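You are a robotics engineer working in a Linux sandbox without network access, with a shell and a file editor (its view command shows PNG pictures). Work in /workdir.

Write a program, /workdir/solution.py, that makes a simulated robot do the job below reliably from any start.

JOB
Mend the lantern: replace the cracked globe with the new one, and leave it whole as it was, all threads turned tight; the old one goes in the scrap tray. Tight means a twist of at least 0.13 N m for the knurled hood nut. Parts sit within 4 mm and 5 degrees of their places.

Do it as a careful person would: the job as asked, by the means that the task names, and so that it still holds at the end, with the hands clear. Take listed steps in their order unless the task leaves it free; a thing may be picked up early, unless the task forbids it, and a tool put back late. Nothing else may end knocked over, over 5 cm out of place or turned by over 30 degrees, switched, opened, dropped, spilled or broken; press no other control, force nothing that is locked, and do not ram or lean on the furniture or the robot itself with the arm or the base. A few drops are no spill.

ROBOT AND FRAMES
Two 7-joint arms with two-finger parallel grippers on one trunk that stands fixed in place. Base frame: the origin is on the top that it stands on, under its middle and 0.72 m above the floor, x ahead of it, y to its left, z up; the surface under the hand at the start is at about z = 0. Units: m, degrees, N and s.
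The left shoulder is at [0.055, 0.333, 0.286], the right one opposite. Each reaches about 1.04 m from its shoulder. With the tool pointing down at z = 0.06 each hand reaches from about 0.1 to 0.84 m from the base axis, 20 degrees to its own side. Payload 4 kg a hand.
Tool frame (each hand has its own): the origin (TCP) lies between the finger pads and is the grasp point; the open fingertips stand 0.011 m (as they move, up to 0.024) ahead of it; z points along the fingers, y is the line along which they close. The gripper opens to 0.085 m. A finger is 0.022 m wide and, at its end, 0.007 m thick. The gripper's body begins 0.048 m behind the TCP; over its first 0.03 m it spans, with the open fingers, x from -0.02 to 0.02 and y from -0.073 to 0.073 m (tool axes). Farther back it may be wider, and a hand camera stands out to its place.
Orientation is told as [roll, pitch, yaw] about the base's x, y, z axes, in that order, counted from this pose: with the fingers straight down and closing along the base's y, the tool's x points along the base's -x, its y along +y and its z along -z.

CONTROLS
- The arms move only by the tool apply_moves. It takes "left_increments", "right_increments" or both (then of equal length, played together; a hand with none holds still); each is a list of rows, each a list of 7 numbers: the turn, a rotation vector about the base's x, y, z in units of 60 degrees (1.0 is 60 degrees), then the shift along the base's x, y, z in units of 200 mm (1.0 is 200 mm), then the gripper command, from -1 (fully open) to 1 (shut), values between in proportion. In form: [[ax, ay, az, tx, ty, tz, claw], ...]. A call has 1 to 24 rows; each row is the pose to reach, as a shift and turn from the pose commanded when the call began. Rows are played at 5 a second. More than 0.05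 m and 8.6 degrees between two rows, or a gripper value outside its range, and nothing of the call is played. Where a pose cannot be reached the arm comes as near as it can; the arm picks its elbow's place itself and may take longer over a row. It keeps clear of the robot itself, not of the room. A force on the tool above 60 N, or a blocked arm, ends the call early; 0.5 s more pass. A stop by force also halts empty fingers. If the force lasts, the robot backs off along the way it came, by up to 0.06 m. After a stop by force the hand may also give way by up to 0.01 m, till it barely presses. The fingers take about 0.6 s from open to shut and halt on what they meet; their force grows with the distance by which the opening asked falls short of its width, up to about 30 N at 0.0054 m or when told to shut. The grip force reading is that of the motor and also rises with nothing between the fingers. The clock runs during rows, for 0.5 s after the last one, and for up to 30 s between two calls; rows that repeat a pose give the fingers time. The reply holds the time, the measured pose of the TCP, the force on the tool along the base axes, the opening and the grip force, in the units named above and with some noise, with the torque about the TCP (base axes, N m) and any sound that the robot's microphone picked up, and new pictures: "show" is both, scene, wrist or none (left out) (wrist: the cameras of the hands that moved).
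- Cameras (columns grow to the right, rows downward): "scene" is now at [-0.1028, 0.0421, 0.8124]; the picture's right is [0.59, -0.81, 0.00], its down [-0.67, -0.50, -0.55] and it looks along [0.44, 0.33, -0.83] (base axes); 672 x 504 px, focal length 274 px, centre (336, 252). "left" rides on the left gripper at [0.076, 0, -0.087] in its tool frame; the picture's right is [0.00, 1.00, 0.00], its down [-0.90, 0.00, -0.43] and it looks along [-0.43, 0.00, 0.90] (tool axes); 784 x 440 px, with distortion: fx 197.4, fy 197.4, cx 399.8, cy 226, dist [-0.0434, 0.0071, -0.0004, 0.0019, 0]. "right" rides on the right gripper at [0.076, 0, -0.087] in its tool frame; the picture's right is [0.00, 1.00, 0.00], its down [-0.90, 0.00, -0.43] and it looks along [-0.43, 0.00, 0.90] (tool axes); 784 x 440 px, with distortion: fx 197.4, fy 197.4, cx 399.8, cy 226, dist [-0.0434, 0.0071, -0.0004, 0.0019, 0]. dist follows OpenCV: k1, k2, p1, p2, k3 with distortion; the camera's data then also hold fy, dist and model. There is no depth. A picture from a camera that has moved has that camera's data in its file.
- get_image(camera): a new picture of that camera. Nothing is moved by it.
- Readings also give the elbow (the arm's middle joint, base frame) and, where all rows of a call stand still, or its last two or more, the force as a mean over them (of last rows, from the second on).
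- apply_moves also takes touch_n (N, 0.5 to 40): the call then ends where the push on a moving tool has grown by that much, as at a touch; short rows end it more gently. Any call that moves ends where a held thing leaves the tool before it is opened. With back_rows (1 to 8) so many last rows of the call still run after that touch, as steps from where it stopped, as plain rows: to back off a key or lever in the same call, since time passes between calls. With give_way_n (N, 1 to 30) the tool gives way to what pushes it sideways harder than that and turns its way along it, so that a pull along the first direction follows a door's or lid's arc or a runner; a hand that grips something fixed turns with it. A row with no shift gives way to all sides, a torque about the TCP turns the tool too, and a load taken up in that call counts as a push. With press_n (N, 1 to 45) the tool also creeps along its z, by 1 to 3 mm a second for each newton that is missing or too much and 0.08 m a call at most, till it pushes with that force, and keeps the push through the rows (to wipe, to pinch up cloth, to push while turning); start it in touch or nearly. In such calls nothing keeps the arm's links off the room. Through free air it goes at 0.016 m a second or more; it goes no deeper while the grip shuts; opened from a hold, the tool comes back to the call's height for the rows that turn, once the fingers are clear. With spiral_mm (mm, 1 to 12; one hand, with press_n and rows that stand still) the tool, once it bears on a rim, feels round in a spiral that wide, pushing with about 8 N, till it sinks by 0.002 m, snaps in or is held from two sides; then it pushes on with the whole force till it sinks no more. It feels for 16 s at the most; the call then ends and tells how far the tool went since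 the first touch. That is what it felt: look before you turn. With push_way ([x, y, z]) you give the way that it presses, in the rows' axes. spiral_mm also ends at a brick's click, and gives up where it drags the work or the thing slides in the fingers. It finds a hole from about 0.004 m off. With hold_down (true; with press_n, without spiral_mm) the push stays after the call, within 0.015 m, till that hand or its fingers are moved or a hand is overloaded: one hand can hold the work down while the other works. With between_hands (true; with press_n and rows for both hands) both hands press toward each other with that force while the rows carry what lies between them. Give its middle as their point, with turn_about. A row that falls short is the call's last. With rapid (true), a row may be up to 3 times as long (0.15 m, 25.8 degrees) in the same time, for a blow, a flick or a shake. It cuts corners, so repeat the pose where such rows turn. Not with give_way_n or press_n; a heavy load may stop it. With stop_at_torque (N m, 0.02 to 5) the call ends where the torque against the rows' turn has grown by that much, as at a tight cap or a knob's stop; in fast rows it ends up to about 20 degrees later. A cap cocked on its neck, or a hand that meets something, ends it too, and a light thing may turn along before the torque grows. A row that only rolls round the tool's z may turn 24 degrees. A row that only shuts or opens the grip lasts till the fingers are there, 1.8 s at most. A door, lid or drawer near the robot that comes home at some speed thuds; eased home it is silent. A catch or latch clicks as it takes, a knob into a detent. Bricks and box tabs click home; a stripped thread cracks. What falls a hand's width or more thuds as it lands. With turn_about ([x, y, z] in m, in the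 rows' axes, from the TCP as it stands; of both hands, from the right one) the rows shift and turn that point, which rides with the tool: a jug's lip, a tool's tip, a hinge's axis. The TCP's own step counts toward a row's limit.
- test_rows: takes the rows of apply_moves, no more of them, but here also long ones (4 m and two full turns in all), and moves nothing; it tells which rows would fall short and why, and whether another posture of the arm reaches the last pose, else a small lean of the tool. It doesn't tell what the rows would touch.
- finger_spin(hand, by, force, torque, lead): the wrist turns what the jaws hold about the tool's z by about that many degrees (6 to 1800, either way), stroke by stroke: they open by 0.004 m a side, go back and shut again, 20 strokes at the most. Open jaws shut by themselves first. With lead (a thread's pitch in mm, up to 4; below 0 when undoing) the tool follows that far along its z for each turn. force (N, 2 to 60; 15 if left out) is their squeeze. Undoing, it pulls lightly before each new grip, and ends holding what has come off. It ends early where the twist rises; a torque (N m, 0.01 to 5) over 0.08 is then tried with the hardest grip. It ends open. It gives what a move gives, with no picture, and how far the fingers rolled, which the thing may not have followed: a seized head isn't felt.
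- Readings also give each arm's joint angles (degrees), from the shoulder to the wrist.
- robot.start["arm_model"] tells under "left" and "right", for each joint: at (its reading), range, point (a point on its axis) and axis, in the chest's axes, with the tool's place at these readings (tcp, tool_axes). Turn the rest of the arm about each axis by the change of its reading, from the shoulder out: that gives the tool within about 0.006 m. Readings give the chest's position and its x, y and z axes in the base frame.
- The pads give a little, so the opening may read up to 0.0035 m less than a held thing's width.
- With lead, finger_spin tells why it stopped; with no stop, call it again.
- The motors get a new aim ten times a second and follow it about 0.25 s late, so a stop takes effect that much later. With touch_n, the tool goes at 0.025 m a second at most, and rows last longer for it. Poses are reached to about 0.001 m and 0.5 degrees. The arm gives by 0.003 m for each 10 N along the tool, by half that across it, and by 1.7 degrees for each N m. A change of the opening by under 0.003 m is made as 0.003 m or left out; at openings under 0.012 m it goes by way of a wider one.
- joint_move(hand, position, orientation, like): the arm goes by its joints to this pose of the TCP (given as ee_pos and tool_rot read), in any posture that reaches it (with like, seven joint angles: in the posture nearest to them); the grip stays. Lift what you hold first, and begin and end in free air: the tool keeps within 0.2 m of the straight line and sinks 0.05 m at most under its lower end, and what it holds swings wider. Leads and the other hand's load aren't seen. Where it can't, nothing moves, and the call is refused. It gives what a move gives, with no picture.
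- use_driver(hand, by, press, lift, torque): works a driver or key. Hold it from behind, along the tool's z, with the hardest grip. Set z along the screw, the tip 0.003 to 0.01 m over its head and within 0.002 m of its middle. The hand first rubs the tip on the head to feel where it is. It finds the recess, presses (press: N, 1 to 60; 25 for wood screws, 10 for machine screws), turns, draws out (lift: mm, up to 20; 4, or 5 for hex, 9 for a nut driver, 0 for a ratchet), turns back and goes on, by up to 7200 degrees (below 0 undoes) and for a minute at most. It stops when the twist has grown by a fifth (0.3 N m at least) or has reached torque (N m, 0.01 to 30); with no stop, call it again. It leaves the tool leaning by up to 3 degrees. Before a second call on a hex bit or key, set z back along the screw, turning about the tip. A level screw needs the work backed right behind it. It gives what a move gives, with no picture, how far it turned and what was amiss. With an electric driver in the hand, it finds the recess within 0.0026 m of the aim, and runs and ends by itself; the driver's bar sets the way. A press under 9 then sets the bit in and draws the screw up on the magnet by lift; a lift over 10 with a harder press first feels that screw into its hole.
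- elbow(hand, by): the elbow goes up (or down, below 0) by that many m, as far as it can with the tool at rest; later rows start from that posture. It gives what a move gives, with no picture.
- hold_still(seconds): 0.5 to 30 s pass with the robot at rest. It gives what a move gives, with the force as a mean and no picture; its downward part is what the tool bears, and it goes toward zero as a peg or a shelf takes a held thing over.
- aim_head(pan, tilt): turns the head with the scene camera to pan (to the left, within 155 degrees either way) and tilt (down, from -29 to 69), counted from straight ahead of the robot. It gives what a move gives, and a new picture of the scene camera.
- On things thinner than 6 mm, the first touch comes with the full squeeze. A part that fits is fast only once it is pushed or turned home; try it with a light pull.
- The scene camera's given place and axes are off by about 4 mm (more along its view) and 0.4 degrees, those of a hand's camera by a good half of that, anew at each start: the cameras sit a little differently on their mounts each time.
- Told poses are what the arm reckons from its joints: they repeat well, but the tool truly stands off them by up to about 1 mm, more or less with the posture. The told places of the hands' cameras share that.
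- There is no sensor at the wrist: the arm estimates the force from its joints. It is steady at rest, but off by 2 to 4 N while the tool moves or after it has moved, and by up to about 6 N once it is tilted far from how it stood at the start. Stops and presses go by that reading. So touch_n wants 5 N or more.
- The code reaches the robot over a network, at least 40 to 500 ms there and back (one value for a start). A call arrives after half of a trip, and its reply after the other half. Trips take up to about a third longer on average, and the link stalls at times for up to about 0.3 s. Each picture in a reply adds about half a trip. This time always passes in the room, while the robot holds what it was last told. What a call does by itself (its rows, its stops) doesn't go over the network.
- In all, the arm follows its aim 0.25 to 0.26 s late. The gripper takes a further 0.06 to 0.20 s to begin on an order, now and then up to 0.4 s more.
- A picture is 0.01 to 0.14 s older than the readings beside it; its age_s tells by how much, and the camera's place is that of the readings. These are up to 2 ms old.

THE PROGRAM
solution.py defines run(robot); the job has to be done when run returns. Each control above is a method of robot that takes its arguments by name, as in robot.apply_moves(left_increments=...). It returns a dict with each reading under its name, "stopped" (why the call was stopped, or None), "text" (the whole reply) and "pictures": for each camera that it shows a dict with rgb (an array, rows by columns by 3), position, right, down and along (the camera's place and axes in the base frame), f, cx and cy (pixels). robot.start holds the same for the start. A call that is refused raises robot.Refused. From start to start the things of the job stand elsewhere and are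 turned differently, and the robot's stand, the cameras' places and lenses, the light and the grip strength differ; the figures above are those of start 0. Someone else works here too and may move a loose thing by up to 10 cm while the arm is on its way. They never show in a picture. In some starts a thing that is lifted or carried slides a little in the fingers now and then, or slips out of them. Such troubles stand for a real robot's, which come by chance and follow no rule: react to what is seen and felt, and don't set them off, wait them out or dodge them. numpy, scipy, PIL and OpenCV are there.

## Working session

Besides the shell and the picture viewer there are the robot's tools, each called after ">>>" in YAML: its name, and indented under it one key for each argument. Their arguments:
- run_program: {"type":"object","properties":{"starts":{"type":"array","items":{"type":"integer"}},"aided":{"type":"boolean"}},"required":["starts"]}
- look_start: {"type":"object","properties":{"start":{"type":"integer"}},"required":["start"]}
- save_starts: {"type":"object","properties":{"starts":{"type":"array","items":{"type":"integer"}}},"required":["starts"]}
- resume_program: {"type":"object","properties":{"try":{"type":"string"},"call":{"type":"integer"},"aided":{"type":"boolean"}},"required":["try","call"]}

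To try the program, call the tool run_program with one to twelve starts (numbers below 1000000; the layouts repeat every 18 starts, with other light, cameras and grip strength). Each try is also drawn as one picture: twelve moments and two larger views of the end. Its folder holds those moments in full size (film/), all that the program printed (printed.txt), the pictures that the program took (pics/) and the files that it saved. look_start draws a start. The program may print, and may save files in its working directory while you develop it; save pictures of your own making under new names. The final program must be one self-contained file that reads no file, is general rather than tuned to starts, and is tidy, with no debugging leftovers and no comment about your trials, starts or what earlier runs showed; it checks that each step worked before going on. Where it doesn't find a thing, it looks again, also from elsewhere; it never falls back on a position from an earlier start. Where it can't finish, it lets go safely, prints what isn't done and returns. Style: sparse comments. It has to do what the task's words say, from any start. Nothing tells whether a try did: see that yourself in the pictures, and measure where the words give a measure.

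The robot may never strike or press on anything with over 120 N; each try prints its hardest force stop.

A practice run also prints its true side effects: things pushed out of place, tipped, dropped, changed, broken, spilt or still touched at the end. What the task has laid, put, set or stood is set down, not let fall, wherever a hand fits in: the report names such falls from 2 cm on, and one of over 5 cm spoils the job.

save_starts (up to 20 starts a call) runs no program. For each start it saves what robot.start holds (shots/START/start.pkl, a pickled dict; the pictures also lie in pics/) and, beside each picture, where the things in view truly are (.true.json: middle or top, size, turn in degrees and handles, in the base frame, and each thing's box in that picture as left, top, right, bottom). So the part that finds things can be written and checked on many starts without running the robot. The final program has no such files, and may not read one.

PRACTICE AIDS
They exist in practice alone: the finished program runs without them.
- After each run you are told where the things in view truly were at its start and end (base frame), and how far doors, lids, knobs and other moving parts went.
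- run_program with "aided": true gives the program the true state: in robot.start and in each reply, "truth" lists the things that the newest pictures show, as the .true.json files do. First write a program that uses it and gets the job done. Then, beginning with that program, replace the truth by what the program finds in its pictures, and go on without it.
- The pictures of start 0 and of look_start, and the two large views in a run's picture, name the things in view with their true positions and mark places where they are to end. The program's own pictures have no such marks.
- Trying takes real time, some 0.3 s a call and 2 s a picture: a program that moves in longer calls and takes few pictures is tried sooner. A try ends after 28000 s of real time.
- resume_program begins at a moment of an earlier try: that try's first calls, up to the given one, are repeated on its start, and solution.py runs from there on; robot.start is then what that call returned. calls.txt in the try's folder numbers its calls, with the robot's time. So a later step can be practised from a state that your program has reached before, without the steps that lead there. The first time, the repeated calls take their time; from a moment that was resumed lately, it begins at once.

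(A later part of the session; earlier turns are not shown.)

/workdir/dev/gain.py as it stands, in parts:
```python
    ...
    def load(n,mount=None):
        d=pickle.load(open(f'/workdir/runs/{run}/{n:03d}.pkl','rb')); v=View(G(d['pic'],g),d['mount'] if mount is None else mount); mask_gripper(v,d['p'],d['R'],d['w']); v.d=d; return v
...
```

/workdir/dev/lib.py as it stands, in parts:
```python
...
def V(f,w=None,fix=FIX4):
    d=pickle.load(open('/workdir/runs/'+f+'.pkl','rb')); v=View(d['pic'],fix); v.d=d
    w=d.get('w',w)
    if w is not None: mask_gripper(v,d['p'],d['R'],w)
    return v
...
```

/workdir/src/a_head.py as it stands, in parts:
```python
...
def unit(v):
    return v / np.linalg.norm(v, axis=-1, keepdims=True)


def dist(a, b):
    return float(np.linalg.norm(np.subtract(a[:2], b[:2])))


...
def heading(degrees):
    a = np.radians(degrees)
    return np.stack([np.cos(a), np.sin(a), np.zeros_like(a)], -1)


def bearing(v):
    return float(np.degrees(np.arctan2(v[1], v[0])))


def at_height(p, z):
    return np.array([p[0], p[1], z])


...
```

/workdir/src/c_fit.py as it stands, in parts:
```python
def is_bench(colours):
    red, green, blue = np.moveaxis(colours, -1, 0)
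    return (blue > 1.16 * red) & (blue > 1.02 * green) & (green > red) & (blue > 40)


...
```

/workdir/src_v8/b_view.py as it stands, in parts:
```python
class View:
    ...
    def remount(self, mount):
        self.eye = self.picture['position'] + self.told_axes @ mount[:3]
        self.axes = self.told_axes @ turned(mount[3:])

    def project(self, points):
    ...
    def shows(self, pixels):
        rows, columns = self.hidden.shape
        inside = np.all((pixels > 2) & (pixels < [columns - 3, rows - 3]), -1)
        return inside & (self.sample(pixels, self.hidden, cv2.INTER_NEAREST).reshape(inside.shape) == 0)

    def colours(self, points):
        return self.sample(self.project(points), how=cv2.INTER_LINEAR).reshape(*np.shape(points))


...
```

```bash
cd /workdir && sed -n 441,860p src/f_job.py
```

```text
        arm.settle(p + hover * UP, R, 0.001)
        short = self.feel_down(arm.p[2] - p[2], 0)
        if short is None or short < 0.0015:
            arm.grip(part.width - SQUEEZE)
            if abs(arm.width - part.width) < 0.004:
                return True
            arm.grip(part.opening)
        arm.rise(hover + 0.02)
        return False

    def pick(self, part, goal):
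        for _ in range(8):
            stance = self.stance_to_take(part, self.where[part], goal)
            hover = 0.04 if stance.grip.lean else 0.03
            if self.close_in(part, stance, hover):
                foot = self.where[part]
                if self.close_on(part, stance.grip_point(foot), stance.R, hover):
                    self.remember(part, foot, stance)
                    return self.take_hold(part, stance.grip, foot)
        raise Trouble(f'the {part.name} could not be picked up')

    def pose_for(self, foot, stance):
        """The tool's pose that has the held part upright, with its foot there."""
        hold, R = self.hold, stance.R
        askew = np.cross(R @ hold.axis, UP)
        if np.linalg.norm(askew) > np.radians(2.0):
            R = turned(unit(askew) * tilt_of(R @ hold.axis)) @ R
        return foot + hold.part.bore * UP - R @ (hold.foot + hold.part.bore * hold.axis), R

    def let_go(self, foot):
        part, self.hold = self.hold.part, None
        self.arm.grip(part.opening)
        self.note(part, foot)
        self.arm.rise(0.04, step=0.01)

    def pose_over(self, foot, stance):
        return self.pose_for(at_height(foot, self.carry_height(foot)), stance)

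    def set_down(self, foot):
        """Stands the held part on the bench or in the tray."""
        stance = self.stance_to_put(foot)
        if stance is None:
            return False
        self.carry(*self.pose_over(foot, stance))
        self.look_in_hand()
        self.check_hold(self.arm.line(*self.pose_over(foot, stance)))
        short = self.feel_down(self.held_foot()[2] - foot[2], 0.012)
        if short is not None and short < 0.012:
            self.remember(self.hold.part, foot, stance)
            self.let_go(foot)
            return True
        self.arm.rise(0.03)
        return False

    def open_places(self, part, near):
        """Free places within reach, some way apart from each other, best first."""
        places = []
        for foot in self.bench.free_places(part, near):
            if 0.24 < dist(foot, self.arm.base) < 0.72 and all(dist(foot, other) > 0.06 for other in places):
                places.append(foot)
                yield foot

    def parking_place(self):
        """A free place that the held part gets to with ease and at little risk, out of the globes' ways."""
        part, base, begin, options = self.hold.part, self.arm.base, self.lifted_pose(), []
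        ends = [self.tray] + ([self.where[NEW_GLOBE]] if NEW_GLOBE in self.where else [])
        lanes = np.vstack([np.linspace(self.centre, end, 12) for end in ends])
        for foot in self.open_places(part, self.held_foot()):
            cost, stance = np.inf, self.stance_to_put(foot)
            if stance and (stance.grip in part.grips or self.stances(part, foot, part.grips)):
                end = self.pose_over(foot, stance)
                risk, way = self.low_way(begin, end)
                cost = 2 * stance.cost + (60 if way is None and self.route(begin, end) is not None else risk)
            in_lane = max(0, 0.06 + part.radius - min(dist(foot, spot) for spot in lanes))
            by_lantern = max(0, 0.15 + part.radius - dist(foot, self.centre))
            by_mast = max(0, 0.2 - np.linalg.norm(np.linspace(base, foot, 12), axis=1).min())
            options.append((cost + 500 * in_lane * part.height + 40 * by_lantern + 50 * by_mast, foot))
            if len(options) > 24 or (len(options) > 11 and min(cost for cost, _ in options) < 10):
                break
        cost, foot = min(options, key=lambda option: option[0], default=(np.inf, None))
        if cost == np.inf:
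            raise Trouble(f'there is no free place for the {part.name}')
        return foot

    def park(self):
        for _ in range(3):
            foot = self.parking_place()
            if self.set_down(foot):
                return
            self.bench.stand(f'something at {foot}', foot, 0.04, 0.08)
        raise Trouble(f'the {self.hold.part.name} could not be set down')

    def line_up(self, stance, nudge):
        """Brings the held part just above where it enters its place on the lantern. Gives the way left."""
        part = self.hold.part
        aside = part.play * (nudge[0] * heading(stance.yaw) + nudge[1] * heading(stance.yaw + 90))
        above = part.entry + 0.004
        self.arm.settle(*self.pose_for(self.centre + aside + (part.seat + above) * UP, stance), within=0.4 * part.play)
        self.check_hold()
        return (self.arm.p + self.arm.R @ self.hold.foot)[2] - part.seat

    def bring_over(self, stance):
        """Takes the held part over the rod and down to where it enters its place."""
        arm, part = self.arm, self.hold.part
        if dist(self.held_foot(), self.centre) > 0.04:
            self.carry(*self.pose_for(self.centre + OVER_ROD * UP, stance))
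        else:
            self.lift()
        self.look_in_hand()
        p, R = self.pose_for(self.centre + (ROD_TOP + 0.015) * UP, stance)
        self.check_hold(arm.line(p, R))
        drop = ROD_TOP + 0.015 - (part.seat + part.entry + 0.01)
        if drop > 0.003 and arm.line(p - drop * UP, R, step=0.005, touch_n=8):
            self.check_hold()

    def off_seat(self, part):
        """How far to the side of its place the part stands, or None if it is not seen there."""
        seat = at_height(self.centre, part.seat)
        rim = (*part.rings[0][:2], 0) if part is BAFFLE else part.rings[0]
        seen = fit_part([self.arm.look()], replace(part, rings=(rim, part.rings[1])), seat)
        return at_height(seen.foot - seat, 0) if seen.support > 0.3 else None

    def sits_well(self, part):
        off = self.off_seat(part)
        return off is not None and np.linalg.norm(off) < 0.003

    def true_up(self):
        """Shifts the held part, which stands loosely in its place, to the very middle. Needs a view from above."""
        for _ in range(3):
            off = self.off_seat(self.hold.part)
            if off is None or not 0.001 < np.linalg.norm(off) < 0.005:
                return
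            self.check_hold(self.arm.line(self.arm.p - off + 0.005 * UP, step=0.002))
            self.feel_down(0.005, 0.004)

    def seat(self):
        """Lowers the held part into its place on the lantern."""
        part = self.hold.part
        stance = self.stance_to_put(at_height(self.centre, part.seat))
        if stance is None:
            return False
        self.bring_over(stance)
        for nudge in NUDGES:
            short = self.feel_down(self.line_up(stance, nudge), 0.006)
            if short is not None and short < 0.0025:
                if part in (NEW_GLOBE, GUARD) and stance.grip.lean > 0:
                    self.true_up()
                self.let_go(at_height(self.centre, part.seat))
                return True
            self.arm.line(self.pose_for(self.centre + (part.seat + part.entry + 0.004) * UP, stance)[0], step=0.008)
            self.look_in_hand()
            if short is None:
                break
        return False

    # Parts that have fallen over

    def cost_at(self, part, pose):
        return work_cost(self.arm, self.bench, *pose, part.opening, (part.name, 'tray'))[0]

    def turning_cost(self, lie):
        around = np.r_[lie.middle, 1.5 * lie.part.radius][None]
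        if self.bench.gaps(around, (lie.part.name,)).min() < 0.01 or self.bench.from_edge(lie.middle) < 0.08:
            return np.inf
        return sum(self.cost_at(lie.part, pose) for pose in lie.turning_poses())

    def take_fallen(self, lie, grip):
        part, (p, R) = lie.part, lie.pose(grip)
        self.travel(p + 0.05 * UP, R, part.opening)
        if not self.close_on(part, p, R, 0.05):
            raise Trouble(f'the fallen {part.name} could not be picked up')
        self.take_hold(part, None, lie.foot, lie.axis)

    def lay_down(self):
        """Lowers the held part on to what is under it, however it is turned. Gives the place."""
        self.check_hold()
        arm, part = self.arm, self.hold.part
        rims = arm.p + self.hold.spheres()[:, :3] @ arm.R.T
        self.feel_down(rims[:, 2].min(), 0.012)
        self.hold = None
        arm.grip(part.opening)
        arm.rise(0.05, step=0.01)
        return rims.mean(0)

    def turn_up(self, lie):
        """Gives a fallen part a quarter turn, just high enough for its rim to swing clear."""
        _, (p, R) = lie.turning_poses()
        self.take_fallen(lie, lie.part.fallen.grips[0])
        self.check_hold(self.arm.rise(lie.part.radius + 0.01, step=0.008))
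        self.check_hold(self.arm.line(p + 0.025 * UP, R))
        return self.lay_down()

    def shift(self, lies):
        """Moves a fallen part, as it lies, to where the hand has room to turn it up."""
        part = lies[0].part
        ways = [(lie, grip) for lie in lies for grip in part.fallen.grips + part.fallen.end_grips]
        lie, grip = min(ways, key=lambda way: self.cost_at(part, way[0].pose(way[1])))

        def cost(goal):
            return self.turning_cost(goal) + self.cost_at(part, goal.pose(grip)) + 3 * dist(goal.middle, lie.middle)

        places = islice(self.open_places(part, lie.middle), 12)
        goal = min((lie.moved(place, turn) for place in places for turn in range(0, 360, 30)), key=cost, default=lie)
        if self.cost_at(part, lie.pose(grip)) + cost(goal) == np.inf:
            raise Trouble(f'the hand has no room to stand the {part.name} up')
        self.take_fallen(lie, grip)
        p, R = goal.pose(grip)
        self.carry(p + 0.025 * UP, R)
        return self.lay_down()

    def stand_up(self, part, place):
        """Looks closely at a part that may have fallen over and moves it till it stands. Gives its foot, or None."""
        for _ in range(6):
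            self.lost_at = place = at_height(place, 0)
            self.bench.stand(part.name, place, 1.5 * part.radius, 2 * part.radius)
            views = list(self.views_round(place, 0.2))
            seen = find_any_way_up(views, part, place, self.taken()) if views else None
            if seen is None or seen.support < 0.35:
                return None
            if seen.axis[2] > 0.9:
                return at_height(seen.foot, 0)
            lies = lies_of(part, seen)
            lie = min(lies, key=self.turning_cost)
            place = self.turn_up(lie) if self.turning_cost(lie) < np.inf else self.shift(lies)
        return None

    # The nut

    def over_nut(self, lift, turn):
        """Centres the open fingers on the nut, which stands `lift` above its seat."""
        arm, p = self.arm, self.centre + (NUT.seat + NUT_GRIP.height + lift) * UP
        R = self.upright(p, turn)
        if dist(arm.p, p) < 0.005 and arm.p[2] < 0.26:
            arm.grip(NUT.opening)
            arm.rise(0.025)
            arm.swing(p + 0.025 * UP, R)
        else:
            self.travel(p + 0.025 * UP, R, NUT.opening)
        self.measure_hood()
        arm.settle(at_height(self.centre, p[2] + 0.012), R)
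        arm.rise(p[2] - arm.p[2], step=0.004)

    def pinch_nut(self):
        self.arm.grip(NUT.width - SQUEEZE)
        if abs(self.arm.width - NUT.width) > 0.004:
            raise Dropped('the hood nut is not between the fingers')

    def nut_comes_away(self):
        """Pulls lightly; the hand rises only if the nut is off its thread."""
        arm, height = self.arm, self.arm.p[2]
        arm.rise(0.003, step=0.001)
        if arm.p[2] - height > 0.0013:
            return True
        arm.rise(-0.003, step=0.001)
        return False

    def unscrew(self):
        arm, turns = self.arm, 0.0
        self.over_nut(self.where[NUT][2] - NUT.seat + 0.0005, -STROKE / 2)
        while turns < 12:
            self.pinch_nut()
            self.check_hold(arm.roll(STROKE, lift=PITCH * STROKE / 360))
            turns += STROKE / 360
            if self.nut_comes_away():
                self.turns = max(self.turns, turns)
                return self.take_hold(NUT, NUT_GRIP, arm.p - NUT_GRIP.height * UP)
            arm.grip(0.035)
            self.check_hold(arm.roll(-STROKE))
        raise Trouble('the hood nut did not come off')

    def start_thread(self):
        """Sets the held nut on the rod and turns it on until a light pull shows that it holds."""
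        arm, stance = self.arm, self.nut_stance()
        self.bring_over(stance)
        for nudge in NUDGES:
            short = self.feel_down(self.line_up(stance, nudge) - 0.006, 0.005)
            if short is None:
                return False
            if short < 0.0013 + self.allowance:
                self.check_hold(arm.roll(-264, press_n=5))
                arm.rise(0.0015)
                if not self.nut_comes_away():
                    self.hold = None
                    self.note(NUT, self.centre + NUT.seat * UP)
                    return True
                arm.rise(0.006)
                arm.roll(264)
            else:
                arm.rise(0.004)
            self.look_in_hand()
        self.allowance += 0.002
        return False

    def tighten(self):
        """Runs the nut down; it is tight when the twist rises and a second try moves it no further."""
        arm, turns = self.arm, 264 / 360
        self.over_nut(0.0058, STROKE / 2)
        while turns + STROKE / 360 < min(self.turns, 7) - 1.5:
            self.pinch_nut()
            stopped = arm.roll(-STROKE, lift=-PITCH * STROKE / 360, stop_at_torque=0.3)
            arm.grip(0.035)
            if stopped:
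                break
            arm.roll(STROKE)
            turns += STROKE / 360
        was_tight = False
        self.over_nut(max(0.006 - turns * PITCH, 0) + 0.0005, 75)
        for _ in range(20):
            rolled, why = arm.spin(150, torque=0.2)
            turns += rolled / 360
            tight = 'rose to the torque' in why
            if tight and was_tight and rolled < 30:
                return turns > 4
            was_tight = tight
            arm.roll(wrap(bearing(self.upright(self.centre)[:, 1]) - bearing(arm.R[:, 1])) + 75)
        return False

    # The steps

    def take_up(self, part, goal=None):
        if part is NUT and dist(self.where[NUT], self.centre) < 0.004:
            self.unscrew()
        else:
            self.pick(part, goal)
        if goal is not None and self.hold.grip not in part.grips:
            self.park()
            self.pick(part, goal)

    def put_aside(self, part):
        self.take_up(part)
        self.park()
        return True

    def scrap(self, part):
        self.measure_tray()
        self.take_up(part, self.tray)
        if not self.set_down(self.tray):
            return False
        self.measure_tray()
        if self.sight(part, self.where[part], 0.01) is None:
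            self.hunt(part, self.tray)
        return dist(self.where[part], self.tray) < 0.035

    def put_on(self, part):
        if part is NUT:
            self.travel(self.centre + 0.265 * UP, self.upright(self.centre), NUT.opening)
            self.measure_hood()
        elif not self.on_lantern(part):
            self.measure_rod()
        self.take_up(part, at_height(self.centre, part.seat))
        if part is NUT:
            return self.start_thread() and self.tighten()
        return self.seat() and self.sits_well(part)

    def empty_hand(self):
        if self.hold and self.hold.grip is None:
            self.lay_down()
        elif self.hold:
            self.check_hold()
            self.park()

    def back_away(self, part):
        """Notes the loss of a part that slipped out and lifts the hand clear of it."""
        self.lost_at, self.hold = self.held_foot() if self.hold else self.centre, None
        self.forget(part)
        self.arm.grip(part.opening)
        self.arm.rise(max(0.02, 0.3 - self.arm.p[2]), step=0.015)
        self.arm.grip(0.06)

    def step(self, action, part):
        """Tries a step until it has worked; a part that slips out is found and taken up again."""
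        setbacks = []
        while len(setbacks) < 10 and sum(not isinstance(setback, Dropped) for setback in setbacks) < 4:
            try:
                self.empty_hand()
                if part not in self.where:
                    self.hunt(part, self.lost_at)
                elif setbacks:
                    self.follow_lantern(list(self.views_round(self.centre)))
                if action(part):
                    return
                setbacks.append(Trouble(f'the {part.name} did not go into its place'))
            except Dropped as setback:
                setbacks.append(setback)
                self.back_away(part)
            except Trouble as setback:
                setbacks.append(setback)
        raise setbacks[-1]

    def withdraw(self):
        """Sets down what is still held and takes the hand clear."""
        for let_go in (self.empty_hand, self.lay_down):
            if self.hold:
                with suppress(Trouble):
                    let_go()
        self.arm.rise(max(0.02, 0.36 - self.arm.p[2]))


def run(robot):
    job = Job(robot)
    steps = [(job.put_aside, part, f'take off the {part.name}') for part in (NUT, HOOD, BAFFLE, GUARD)]
    steps += [(job.scrap, OLD_GLOBE, 'put the cracked globe in the scrap tray')]
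    steps += [(job.put_on, part, f'put on the {part.name}') for part in (NEW_GLOBE, GUARD, BAFFLE, HOOD)]
    steps += [(job.put_on, NUT, 'screw the hood nut tight')]
    try:
        job.survey()
        while steps:
            job.step(*steps[0][:2])
            steps.pop(0)
        print('The lantern is mended.')
    except Trouble as trouble:
        print(f'Stopped, because {trouble}. Not done: {", ".join(words for _, _, words in steps)}.')
    if job.arm:
        with suppress(Trouble):
            job.withdraw()
```

```bash
cd /workdir && cat dev/lib.py dev/tl7.py dev/e12.py dev/dbg.py dev/zz.py dev/lg.py; ls runs; ls runs/036_start301 | head -30; df -h /workdir | tail -1; nproc
```

```text
import sys,pickle,json,glob
for _f in sorted(glob.glob('/workdir/src/*.py')): exec(compile(open(_f).read(),_f,'exec'))
from PIL import Image
def start(s): return pickle.load(open(f'/workdir/shots/{s}/start.pkl','rb'))
def truth(s):
    T={}
    for ss in (s%18,s%18+18,s):
      for c in ('scene','left','right'):
        j=json.load(open(f'/workdir/shots/{ss}/pics/000_{c}.true.json'))
        for t in (j if isinstance(j,list) else j.get('things',j.get('truth'))): T[t['name']]=t
    return T
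def save(ims,cols,name='/tmp/a.png'):
    ims=[np.clip(i,0,255).astype(np.uint8) for i in ims]; ims=[np.dstack([i]*3) if i.ndim==2 else i for i in ims]
    ims+=[0*ims[0]]*(-len(ims)%cols)
    Image.fromarray(np.vstack([np.hstack(ims[i:i+cols]) for i in range(0,len(ims),cols)])).save(name)
FIX4=np.array([-.00038,-.00075,-.0077,.08,.17,.04])
np.set_printoptions(precision=2,suppress=True,linewidth=170)
def V(f,w=None,fix=FIX4):
    d=pickle.load(open('/workdir/runs/'+f+'.pkl','rb')); v=View(d['pic'],fix); v.d=d
    w=d.get('w',w)
    if w is not None: mask_gripper(v,d['p'],d['R'],w)
    return v
def show(v,part=None,s=None,P=None,h=80,size=400,mask=True):
    sc=size/(2*h)
    u=v.project(P if P is not None else s.foot+s.axis*part.rings[0][1]).round().astype(int)
    rgb=v.picture['rgb'].copy()
    if mask: rgb[...,1]=np.where(v.hidden,np.minimum(rgb[...,1].astype(int)+40,255),rgb[...,1])
    im=np.array(Image.fromarray(rgb).crop((u[0]-h,u[1]-h,u[0]+h,u[1]+h)).resize((size,size),Image.BICUBIC))
    if part and s:
      for r,z,_ in part.rings:
        for p in (v.project(circle(s.foot,s.axis,r,z,40 if r>.02 else 12))-u+h+.5)*sc-.5: cv2.circle(im,tuple(p.round().astype(int)),1,(255,0,0),-1)
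    return im
exec(open('/workdir/dev/lib.py').read())
import re
def views(run,ns):
    out=[]
    for n in ns:
        v=V(f'{run}/{n}',fix=np.zeros(6)); v.remount(v.d['mount']); out.append(v)
    return out
def pk(run,a,b): return [f.split('/')[-1][:3] for f in sorted(glob.glob(f'/workdir/runs/{run}/[0-9][0-9][0-9].pkl')) if a<int(f.split('/')[-1][:3])<=b]
def rounds(run):
    L=open(f'/workdir/runs/{run}/log.txt').read().split('\n'); out=[]; a=0
    for l in L:
        m=re.match(r'#(\d+) \[\d+\] (follow_lantern|back_away|find_loose)',l)
        if m:
            n=int(m[1])
            if m[2]=='follow_lantern': out.append(pk(run,a,n))
            a=n
    return out
if __name__=='__main__':
  ims=[]
  for s,c in ((301,[0.485, 0.307, 0.041]),(302,[0.151, 0.274, 0.04]),(309,[0.067, 0.215, 0.041])):
    run=f'036_start{s}'; c=np.array(c)
    for k,ns in enumerate(rounds(run)[:2]):
        vs=views(run,ns)
        P=find_patches(vs,is_steel,at_height(c+[.03,.02,0],.0405),.5,1.1*.0405)
        best=max((fit_lying(vs,NEW_GLOBE,at_height(c,0),y) for y in np.arange(0.,180,30)),key=lambda s:s.support)
        print(s,len(vs),'rank',[i for i,p in enumerate(P) if dist(p,c)<.025],'of',len(P),'fit',round(best.support,2),[round(fit_lying([v],NEW_GLOBE,at_height(c,0),bearing(best.axis)).support,2) for v in vs],[tuple(v.colours(c[None])[0].astype(int).tolist()) for v in vs[:3]])
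        if k==0: ims+=[show(v,P=c,h=60,size=200,mask=False) for v in (vs+vs)[:6]]
  save(ims,6)


for _n in 'stand_up shift turn_up lay_down take_fallen find_loose close_on'.split(): _wrap(_n, _n in ('stand_up',))
_fa = find_any_way_up
def find_any_way_up(views, part, near, taken):
    s = _fa(views, part, near, taken)
    t = TRUTH.get({'hood nut': 'knurled hood nut', 'new globe': 'globe'}.get(part.name, part.name), {})
    err = ((s.foot + s.axis * part.height / 2 - t.get('centre', 0)) * 1e3).round(1)
    print(f'  seen {len(views)}v tilt {tilt_of(s.axis):.0f} yaw {bearing(s.axis):.0f} s{s.support:.2f} | true tilt {t.get("tilt")} err {err}')
    return s
_sh, _tu = Job.shift, Job.turn_up
Job.shift = lambda self, a: (print('  shift'), _sh(self, a))[1]
Job.turn_up = lambda self, a: (print('  turn'), _tu(self, a))[1]
_fmt0 = _fmt
def _fmt(x):
    if isinstance(x, Lie): return f'Lie({_fmt0(x.middle)},{x.yaw:.0f})'
    if isinstance(x, Grip): return f'G({x.height},{x.lean})'
    return _fmt0(x)

def run(robot):
    job = Job(robot)
    job.survey()
    arm = job.arm
    rng = np.random.default_rng(int(abs(job.centre[0]) * 1e7) % 100000)
    def dropper(part):
        state = []
        def action(part):
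            if state: return True
            seat = at_height(job.centre, part.seat)
            job.take_up(part, None if part is NUT and job.on_lantern(NUT) else seat)
            state.append(1)
            job.lift()
            if job.held_foot()[2] > 0.1:
                foot = job.parking_place(); job.carry(*job.pose_over(foot, job.stance_to_put(foot)))
            p, R = arm.pose
            high = rng.uniform(0.03, 0.07) if part is NUT else rng.uniform(0.02, 0.08)
            arm.rise(high)
            for _ in range(40):
                B = turned(heading(rng.uniform(0, 360)) * rng.uniform(45, 60)) @ R if part is NUT else turned(R[:, 1] * rng.choice([-1, 1]) * rng.uniform(45, 60)) @ R
                q = arm.solve(arm.p, B)
                if strain(q) < np.inf and job.is_clear([q]) and B[2, 2] < -0.45: arm.line(arm.p, B); break
            way = unit(at_height(job.centre - arm.p, 0)) if rng.random() < .6 else heading(rng.uniform(0, 360))
            arm.claw = max(-1, 1 - 2 * (part.width + 0.015) / FULL_OPEN)
            arm.rows([(np.zeros(3), way * 0.006 * k) for k in (1, 2, 3)])
            raise Dropped('on purpose')
        return action
    for part in (NEW_GLOBE, NUT, NUT, NEW_GLOBE, NUT):
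        try:
            print('==', part.name)
            job.step(dropper(part), part)
        except Trouble as t:
            n = 'globe' if part is NEW_GLOBE else 'knurled hood nut'
            print('FAILED', t, TRUTH.get(n, {}).get('centre'), TRUTH.get(n, {}).get('tilt'))
            break
import pickle, time
T0 = time.time()
np.set_printoptions(precision=2, suppress=True, linewidth=200)
_call = Link.call
MOUNT = [np.zeros(6)]
LOG = open('log.txt', 'w', buffering=1)
VERBOSE = [False]
TRUTH, SEEN = {}, {}
def _logged(self, control, **a):
    r = _call(self, control, **a)
    self.n = getattr(self, 'n', 0) + 1
    if control == 'get_image':
        cam = a['camera']; rd = self.readings
        d = dict(pic=r['pictures'][cam], truth=r.get('truth'))
        if cam != 'scene':
            d.update(p=np.array(rd[cam + '_ee_pos']), w=rd[cam + '_grip_width'], R=Rotation.from_euler('xyz', rd[cam + '_tool_rot'], degrees=True).as_matrix() @ FINGERS_DOWN)
        d['mount'] = MOUNT[0]
        pickle.dump(d, open(f'{self.n:03d}.pkl', 'wb'))
    if control == 'aim_head':
        pickle.dump(dict(pic=r['pictures']['scene'], truth=r.get('truth')), open(f'{self.n:03d}s.pkl', 'wb'))
    for t in r.get('truth') or []:
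        if 'centre' not in t or 'tilt' not in t: continue
        now = (t['centre'], t['yaw'], t['tilt']); TRUTH[t['name']] = t
        old = SEEN.setdefault(t['name'], now)
        if np.abs(np.subtract(old[0], now[0])).max() > 0.0012 or abs(old[2] - now[2]) > 1:
            print(f"   #{self.n} T {t['name']} {t['centre']} yaw {t['yaw']} tilt {t['tilt']}", file=LOG); SEEN[t['name']] = now
    if control not in ('test_rows', 'get_image', 'aim_head'):
        ex = [l[:200].replace('the force on the tool changed by as much as was asked', 'TOUCH').split('; the commanded')[0] for l in r['text'].split('\n') if not l.startswith(('left_', 'right_', 'time', 'chest', 'head', 'truth', 'left joints', 'right joints', 'hardest', 'stops so'))]
        side = a.get('hand') or ('right' if 'right_increments' in a else 'left')
        if True:
            g = lambda k: np.array(r[f'{side}_{k}'])
            print(f"#{self.n} [{r['time']:.0f}] {control[:5]} {side[0]} p={(g('ee_pos')*1000).round(1).tolist()} r={r[side+'_tool_rot']} F={r[side+'_force']} Tz={g('torque')[2]} w={g('grip_width')*1000:.1f} q={g('joint angles').round().astype(int).tolist()}".replace(', ', ','), *ex, file=LOG)
        if control != 'elbow' and 'rose to the torque' not in r['text'] and (VERBOSE[0] or any(w in r['text'] for w in ('heard', 'reach', 'left the', 'blocked')) or (r['stopped'] and 'as much as was asked' not in r['stopped'] and 'torque grew' not in r['stopped'])): print(f"#{self.n} [{r['time']:.0f}]", *ex)
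    return r
Link.call = _logged
def tr(link, *names):
    for t in link.readings.get('truth') or []:
        if t['name'] in names: print('    T', t['name'], t['centre'], t['yaw'], t['tilt'], t['foot_top_z'])

def _fmt(x):
    if isinstance(x, Part): return x.name
    if isinstance(x, Sighting): return f'<{(x.foot*1000).round(1).tolist()} t{tilt_of(x.axis):.1f} s{x.support:.2f}>'
    if isinstance(x, np.ndarray): return str((x * 1000).round(1).tolist()) if x.size == 3 else '..'
    if isinstance(x, Stance): return f'St({x.yaw:.0f},{x.grip.lean},{np.sign(x.grip.offset[1]):.0f})'
    if isinstance(x, float): return f'{x:.4f}'
    if isinstance(x, (tuple, list)): return '(' + ','.join(map(_fmt, x[:3])) + ')'
    return 'V' if isinstance(x, View) else str(x)[:30]
def _wrap(name, loud):
    f = getattr(Job, name)
    def g(self, *a, **k):
        r = f(self, *a, **k)
        extra = ''
        if name == 'look_in_hand': extra = f' foot {_fmt(self.hold.foot)} ax {np.degrees(self.hold.axis).round(1).tolist()}'
        if name in ('measure_rod', 'over_nut', 'survey', 'follow_lantern'): extra = ' C ' + _fmt(self.centre)
        if name == 'calibrate': MOUNT[0] = self.arm.mount; extra = f' mount {(self.arm.mount * [1e3, 1e3, 1e3, 1, 1, 1]).round(2).tolist()}'
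        if name in ('hunt',): extra = ' at ' + _fmt(self.where[a[0]]); loud_ = True
        if name == 'measure_tray': extra = ' ' + _fmt(self.tray)
        if name == 'survey':
            extra += f' tray {_fmt(self.tray)} globe {_fmt(self.where[NEW_GLOBE])}'
            pickle.dump((self.bench.ground, self.bench.room, self.bench.clutter.data), open('map.pk', 'wb'))
        line = f"#{self.link.n} [{self.link.readings['time']:.0f}] {name}({','.join(map(_fmt, a))}) -> {_fmt(r)}{extra}".replace(', ', ',')
        print(line, file=LOG)
        if loud or name == 'hunt' or (name in ('put_on', 'scrap', 'close_in') and not r): print(line)
        return r
    setattr(Job, name, g)
if 'Job' in globals():
    for _n in 'off_seat calibrate follow_lantern close_in sight measure_rod stance_to_take look_in_hand feel_down over_nut set_down sits_well line_up pick seat start_thread hunt unscrew nut_comes_away'.split(): _wrap(_n, False)
    for _n in 'survey put_aside scrap put_on back_away measure_tray parking_place'.split(): _wrap(_n, False)
    _wrap('tighten', True)

def _ti(self, *a):
    Exception.__init__(self, *a); print('TROUBLE', *a, file=LOG); print('TROUBLE', *a)
Trouble.__init__ = _ti


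_run = run
def run(robot):
    import traceback
    try:
        _run(robot)
    except Exception as e:
        traceback.print_exc(file=LOG)
        print('CRASH', repr(e), [(f.name, f.lineno) for f in traceback.extract_tb(e.__traceback__) if f.name not in ('g', 'run')][-5:])
import sys,re
run,a,b=sys.argv[1],int(sys.argv[2]),int(sys.argv[3]); n=0
for l in open(f'/workdir/runs/{run}/log.txt'):
    m=re.match(r'\s*#(\d+)',l)
    if m: n=int(m.group(1))
    if a<=n<=b and not (len(sys.argv)>4 and re.match(r'#\d+ \[\d+\] (apply|elbow|finge|joint)',l)): print(re.sub(r' Tz=\S+','',l.rstrip())[:190])
002_start0
003_start0
004_start0
005_start12
005_start4
006_start12
006_start4
007_start4
008_start4
009_start4
010_start4
012_start4
013_start4
014_start4
015_start4
016_start4
017_start4
018_start0
018_start1
018_start4
018_start5
018_start7
018_start8
019_start0
019_start1
019_start5
019_start8
020_start0
020_start1
020_start4
020_start5
020_start7
020_start8
021_start0
021_start1
021_start4
021_start5
021_start7
021_start8
022_start0
022_start8
023_start37
023_start38
023_start39
023_start41
023_start42
023_start43
023_start45
023_start46
023_start47
023_start49
024_start50
024_start51
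024_start52
024_start53
024_start54
024_start55
024_start56
024_start57
024_start58
024_start59
024_start60
024_start62
025_start38
025_start39
025_start41
025_start43
025_start45
025_start47
025_start62
025_start63
025_start64
025_start65
026_start65
026_start66
026_start67
026_start68
026_start69
026_start70
026_start71
026_start73
026_start74
026_start75
026_start76
026_start77
027_start78
027_start79
027_start80
027_start89
027_start95
028_start101
028_start107
028_start113
028_start131
028_start81
028_start90
028_start93
028_start95
028_start97
028_start98
029_start200
029_start201
029_start202
029_start203
029_start204
029_start205
029_start206
029_start207
029_start208
029_start209
029_start210
029_start211
030_start101
030_start200
030_start204
030_start205
030_start207
030_start208
030_start73
030_start95
031_start204
031_start207
031_start208
031_start220
031_start221
031_start222
031_start223
031_start224
031_start225
031_start226
031_start227
031_start228
032_start229
032_start230
032_start231
032_start232
032_start233
032_start234
032_start235
032_start236
032_start237
032_start239
032_start241
032_start243
033_start400
033_start401
033_start402
033_start403
033_start404
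033_start405
033_start406
033_start407
033_start408
033_start409
033_start410
033_start411
034_start407
035_start412
035_start413
035_start414
035_start415
035_start416
035_start417
035_start418
035_start419
035_start420
035_start421
035_start422
035_start423
036_start300
036_start301
036_start302
036_start305
036_start309
036_start311
036_start314
036_start322
001s.pkl
005.pkl
007.pkl
009.pkl
011.pkl
013.pkl
014s.pkl
015s.pkl
018.pkl
020.pkl
022.pkl
024.pkl
026.pkl
030.pkl
034.pkl
037.pkl
039.pkl
051.pkl
053.pkl
055.pkl
057.pkl
059.pkl
063.pkl
066.pkl
068.pkl
070.pkl
072.pkl
074.pkl
078.pkl
080.pkl
/dev/vda        252G   13G   69G  16% /
2
```

```bash
cd /workdir && time python dev/tl7.py
```

```text
301 6 rank [12] of 35 fit 0.92 [1.0, 0.98, 1.0, 1.0, 0.98, 0.98] [(206, 219, 210), (203, 215, 206), (223, 233, 225)]
301 6 rank [8] of 42 fit 0.82 [0.98, 0.46, 0.93, 0.97, 0.44, 1.0] [(200, 213, 203), (248, 253, 249), (70, 66, 60)]
302 5 rank [0] of 31 fit 0.69 [0.9, 0.0, 0.86, 0.95, 0.93] [(175, 194, 198), (56, 57, 58), (160, 180, 181)]
302 6 rank [11] of 34 fit 0.11 [0.0, 0.56, 0.0, 0.0, 0.35, 0.0] [(180, 138, 34), (149, 167, 170), (72, 74, 76)]
309 6 rank [] of 36 fit 0.94 [0.87, 0.94, 0.0, 0.97, 0.92, 0.37] [(214, 225, 217), (195, 210, 202), (90, 89, 86)]
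309 6 rank [] of 37 fit 0.69 [0.81, 0.0, 0.0, 0.28, 1.0, 0.85] [(207, 221, 213), (68, 67, 65), (59, 58, 56)]
real	0m4.646s
user	0m4.597s
sys	0m0.097s
```

View /tmp/a.png

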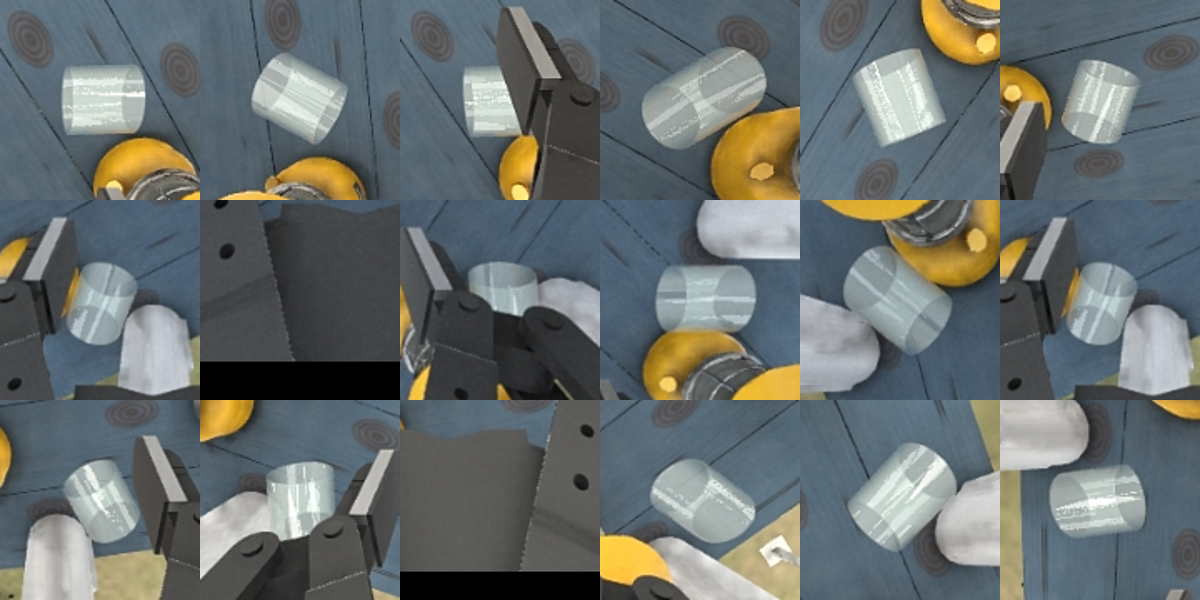

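```bash
cd /workdir && cat > dev/tl8.py <<'E'
exec(open('/workdir/dev/lib.py').read())
import os
rows=[]
for run in sorted(glob.glob('/workdir/runs/0[23][0-9]_start*')):
    r=run.split('/')[-1]
    if r[:3] not in ('024','026','031','032','036'): continue
    fs=sorted(glob.glob(run+'/[0-9][0-9][0-9].pkl'))[:10]
    if len(fs)<10: continue
    G=[];B=[];W=[]
    for f in fs[4:10]:
        v=V(r+'/'+f.split('/')[-1][:3],fix=np.zeros(6)); v.remount(v.d['mount'])
        T={t['name']:t for t in v.d['truth'] or []}
        b=is_bench(v.image)&(v.hidden==0)
        B.append(np.percentile(v.image[b],[50,95],axis=0))
        if 'globe' in T:
            c=np.array(T['globe']['centre']); u=unit(at_height(v.eye-c,0))
            P=c+np.array([[0,0,z] for z in (-.02,0,.02)])[:,None]+.04*heading(bearing(u)+np.array([-30,-15,0,15,30.]))
            if dist(c,v.eye)>.12 and v.shows(v.project(P)).all(): G.append(np.median(v.colours(P).reshape(-1,3),0))
    if G: rows.append((r,np.median(G,0),np.median(B,0)))
for r,g,b in sorted(rows,key=lambda x:x[1][1])[::2]: print(r,g.astype(int),b[0].astype(int),b[1].astype(int),(g/b[0]).round(1),round(g[1]/g[0],2),round(g[2]/g[1],2))
E
python dev/tl8.py
```

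```text
031_start227 [85 96 96] [ 77  93 106] [ 86 104 118] [1.1 1.  0.9] 1.13 1.0
031_start226 [ 96 107 110] [ 79  95 106] [ 92 111 125] [1.2 1.1 1. ] 1.12 1.02
031_start221 [ 93 108 110] [ 83 103 114] [ 94 117 128] [1.1 1.  1. ] 1.16 1.02
024_start55 [ 92 109 116] [ 72  87 100] [ 86 105 121] [1.3 1.2 1.2] 1.18 1.07
024_start58 [ 96 112 119] [ 81 101 118] [ 93 115 135] [1.2 1.1 1. ] 1.17 1.06
024_start54 [100 114 118] [ 91 112 132] [100 124 145] [1.1 1.  0.9] 1.14 1.03
026_start76 [100 116 121] [ 83 101 116] [ 97 118 136] [1.2 1.1 1. ] 1.15 1.05
031_start224 [106 117 120] [ 88 104 118] [105 125 141] [1.2 1.1 1. ] 1.1 1.02
032_start230 [102 117 122] [ 87 108 128] [ 97 121 144] [1.2 1.1 1. ] 1.15 1.04
026_start77 [104 118 120] [ 89 109 122] [102 125 141] [1.2 1.1 1. ] 1.14 1.02
032_start235 [100 119 129] [ 80 101 120] [101 127 151] [1.3 1.2 1.1] 1.19 1.08
031_start220 [104 120 125] [ 81  99 114] [ 96 117 134] [1.3 1.2 1.1] 1.15 1.04
026_start66 [102 121 129] [ 80 100 116] [ 94 117 136] [1.3 1.2 1.1] 1.18 1.07
026_start71 [111 122 124] [ 98 117 133] [108 128 146] [1.1 1.  0.9] 1.1 1.02
024_start57 [106 122 119] [ 96 117 133] [106 130 149] [1.1 1.  0.9] 1.15 0.98
036_start314 [104 123 134] [ 82 107 128] [ 97 126 152] [1.3 1.1 1. ] 1.18 1.09
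032_start236 [109 124 124] [ 86 103 113] [ 99 118 130] [1.3 1.2 1.1] 1.14 1.0
024_start62 [113 125 128] [ 95 116 132] [111 136 155] [1.2 1.1 1. ] 1.1 1.03
024_start51 [111 126 131] [ 88 104 118] [102 122 137] [1.3 1.2 1.1] 1.13 1.04
031_start222 [113 127 129] [ 87 103 117] [102 120 137] [1.3 1.2 1.1] 1.12 1.02
026_start69 [113 131 132] [ 89 108 120] [101 123 137] [1.3 1.2 1.1] 1.15 1.01
026_start74 [109 131 139] [ 86 108 126] [100 127 147] [1.3 1.2 1.1] 1.21 1.06
024_start60 [117 133 133] [ 91 109 123] [106 127 142] [1.3 1.2 1.1] 1.13 1.0
024_start56 [117 133 132] [ 88 105 118] [101 121 137] [1.3 1.3 1.1] 1.14 0.99
031_start228 [124 137 136] [ 92 109 119] [105 125 138] [1.3 1.3 1.1] 1.11 0.99
024_start50 [158 138 102] [ 95 114 131] [105 127 144] [1.7 1.2 0.8] 0.87 0.74
026_start68 [156 141 102] [ 86 106 126] [ 97 121 144] [1.8 1.3 0.8] 0.91 0.73
026_start73 [118 144 160] [ 94 119 142] [112 144 171] [1.3 1.2 1.1] 1.22 1.11
```

```bash
cd /workdir && cat dev/tl5.py | head -50; cat dev/ed.py; grep -c . runs/024_start50/log.txt; grep -h DROP runs/024_start5[0-3]/log.txt | head -12; python - <<'E'
import pickle
d=pickle.load(open('/workdir/runs/036_start301/080.pkl','rb'))
for t in d['truth']: print({k:t[k] for k in t if k in('name','centre','tilt','size')})
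E
```

```text
__name__='x'
exec(open('/workdir/dev/tl3.py').read())
import random; random.seed(0)
def ratio(v,foot):
    mid,face=(v.colours(circle(foot,UP,r,NUT.height,24))[...,0].mean() for r in (0.0012,0.0075))
    return mid/face
res={0:[],180:[]}
fs=glob.glob('/workdir/runs/024_start5[79]/[0-9][0-9][0-9].pkl')+random.sample(glob.glob('/workdir/runs/03[012]_*/[0-9][0-9][0-9].pkl'),900)
for f in fs:
    d=pickle.load(open(f,'rb'))
    for t in d['truth'] or []:
        if t['name']=='knurled hood nut' and t['tilt'] in (0,180) and 0<t['centre'][2]<.01:
            c=np.array(t['centre']); D=np.linalg.norm(d['pic']['position']-c); up=(d['pic']['position']-c)[2]/D
            if .15<D<.42 and up>.8:
                v=View(d['pic'],d['mount']); mask_gripper(v,d['p'],d['R'],d['w'])
                s=fit_part([v],NUT,at_height(c,0))
                if s.support>.5: res[t['tilt']].append((D,up,ratio(v,s.foot)))
for k,r in res.items():
    r=np.array(r)
    for lo,hi in ((.15,.3),(.3,.42)):
        m=(r[:,0]>lo)&(r[:,0]<=hi); print(k,lo,m.sum(),np.percentile(r[m,2],[0,5,50,95,100]).round(2))
run,part,n0,t=cases[0]; c=np.array(t['centre'])
allv=views(run,pk(run,n0,n0+34)); close=[v for v in allv if np.linalg.norm(v.eye-c)<.29][:3]
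ims=[]
for yaw in (70,250):
  s=fit_lying(close,NUT,at_height(c,0),yaw,(6,3,1.5,1.5)); print(s)
  for v in close:
    im=show(v,P=c,h=18,size=360,mask=False); u=v.project(c).round()
    for r,z in NUT.fallen.outline:
        for p in (v.project(circle(s.foot,s.axis,r,z,24))-u+18.5)*10-.5: cv2.circle(im,tuple(p.round().astype(int)),2,(255,0,0),-1)
    ims.append(im)
save(ims,3)
def sub(f,a,b,n=1):
    s=open(f).read(); assert s.count(a)>=1,(f,a); open(f,'w').write(s.replace(a,b) if n==0 else s.replace(a,b,n))
def between(f,a,b,new):
    s=open(f).read(); i=s.index(a); k=s.index(b,i) if b else len(s); open(f,'w').write(s[:i]+new+s[k:])
c='src/c_fit.py'; e='src/e_bench.py'; j='src/f_job.py'; h='src/a_head.py'; d='src/d_arm.py'; b='src/b_view.py'
394
DROP hood nut back at 0mm 108 {'name': 'knurled hood nut', 'centre': [0.445, 0.214, 0.011], 'size': [0.024, 0.024, 0.016], 'yaw': 156.0, 'tilt': 88, 'foot_top_z': [-0.005, 0.027]}
DROP hood hover at 2mm 154 {'name': 'lantern hood', 'centre': [0.256, 0.283, 0.195], 'size': [0.128, 0.128, 0.036], 'yaw': -135.0, 'tilt': 0, 'foot_top_z': [0.177, 0.213]}
DROP hood away at 269mm 183 {'name': 'lantern hood', 'centre': [0.506, 0.318, 0.018], 'size': [0.128, 0.128, 0.036], 'yaw': -126.0, 'tilt': 0, 'foot_top_z': [0.0, 0.036]}
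DROP heat baffle back at 156mm 215 {'name': 'heat baffle', 'centre': [0.208, 0.139, 0.022], 'size': [0.09, 0.086, 0.036], 'yaw': 127.0, 'tilt': 132, 'foot_top_z': [-0.022, 0.066]}
DROP globe guard back at 163mm 261 {'name': 'globe guard', 'centre': [0.387, 0.214, 0.056], 'size': [0.094, 0.094, 0.083], 'yaw': -120.0, 'tilt': 22, 'foot_top_z': [-0.005, 0.116]}
DROP cracked globe away at 272mm 304 {'name': 'cracked globe', 'centre': [0.445, 0.54, 0.044], 'size': [0.081, 0.081, 0.078], 'yaw': 165.0, 'tilt': 90, 'foot_top_z': [-0.004, 0.091]}
DROP new globe back at 0mm 350 {'name': 'globe', 'centre': [0.198, 0.179, 0.041], 'size': [0.081, 0.081, 0.078], 'yaw': -24.0, 'tilt': 90, 'foot_top_z': [-0.017, 0.098]}
DROP hood nut back at 58mm 99 {'name': 'knurled hood nut', 'centre': [0.391, 0.095, 0.008], 'size': [0.024, 0.024, 0.016], 'yaw': -58.0, 'tilt': 0, 'foot_top_z': [0.0, 0.017]}
DROP hood away at 236mm 131 {'name': 'lantern hood', 'centre': [0.465, 0.243, 0.061], 'size': [0.128, 0.128, 0.036], 'yaw': 72.0, 'tilt': 53, 'foot_top_z': [-0.021, 0.144]}
DROP heat baffle back at 65mm 171 {'name': 'heat baffle', 'centre': [0.436, 0.031, 0.021], 'size': [0.09, 0.086, 0.036], 'yaw': -170.0, 'tilt': 133, 'foot_top_z': [-0.032, 0.075]}
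DROP globe guard back at 91mm 216 {'name': 'globe guard', 'centre': [0.358, -0.065, 0.042], 'size': [0.094, 0.094, 0.083], 'yaw': 38.0, 'tilt': 0, 'foot_top_z': [0.0, 0.083]}
DROP cracked globe away at 99mm 245 {'name': 'cracked globe', 'centre': [0.09, 0.223, 0.041], 'size': [0.081, 0.081, 0.078], 'yaw': -62.0, 'tilt': 90, 'foot_top_z': [-0.01, 0.091]}
{'name': 'globe', 'centre': [0.485, 0.307, 0.041], 'size': [0.081, 0.081, 0.078], 'tilt': 90}
{'name': 'globe guard', 'centre': [0.382, 0.212, 0.132], 'size': [0.094, 0.094, 0.083], 'tilt': 0}
{'name': 'lantern hood', 'centre': [0.382, 0.212, 0.195], 'size': [0.128, 0.128, 0.036], 'tilt': 0}
{'name': 'knurled hood nut', 'centre': [0.382, 0.212, 0.221], 'size': [0.024, 0.024, 0.016], 'tilt': 0}
{'name': 'cracked globe', 'centre': [0.382, 0.212, 0.129], 'size': [0.081, 0.081, 0.078], 'tilt': 0}
{'name': 'scrap', 'size': [0.144, 0.134]}
{'name': 'lantern leaflet', 'centre': [0.28, 0.576, 0.133], 'size': [0.42, 0.193, 0.265], 'tilt': 0}
{'name': 'storm lantern', 'centre': [0.38, 0.21, 0.11], 'size': [0.133, 0.128, 0.221], 'tilt': 0}
```

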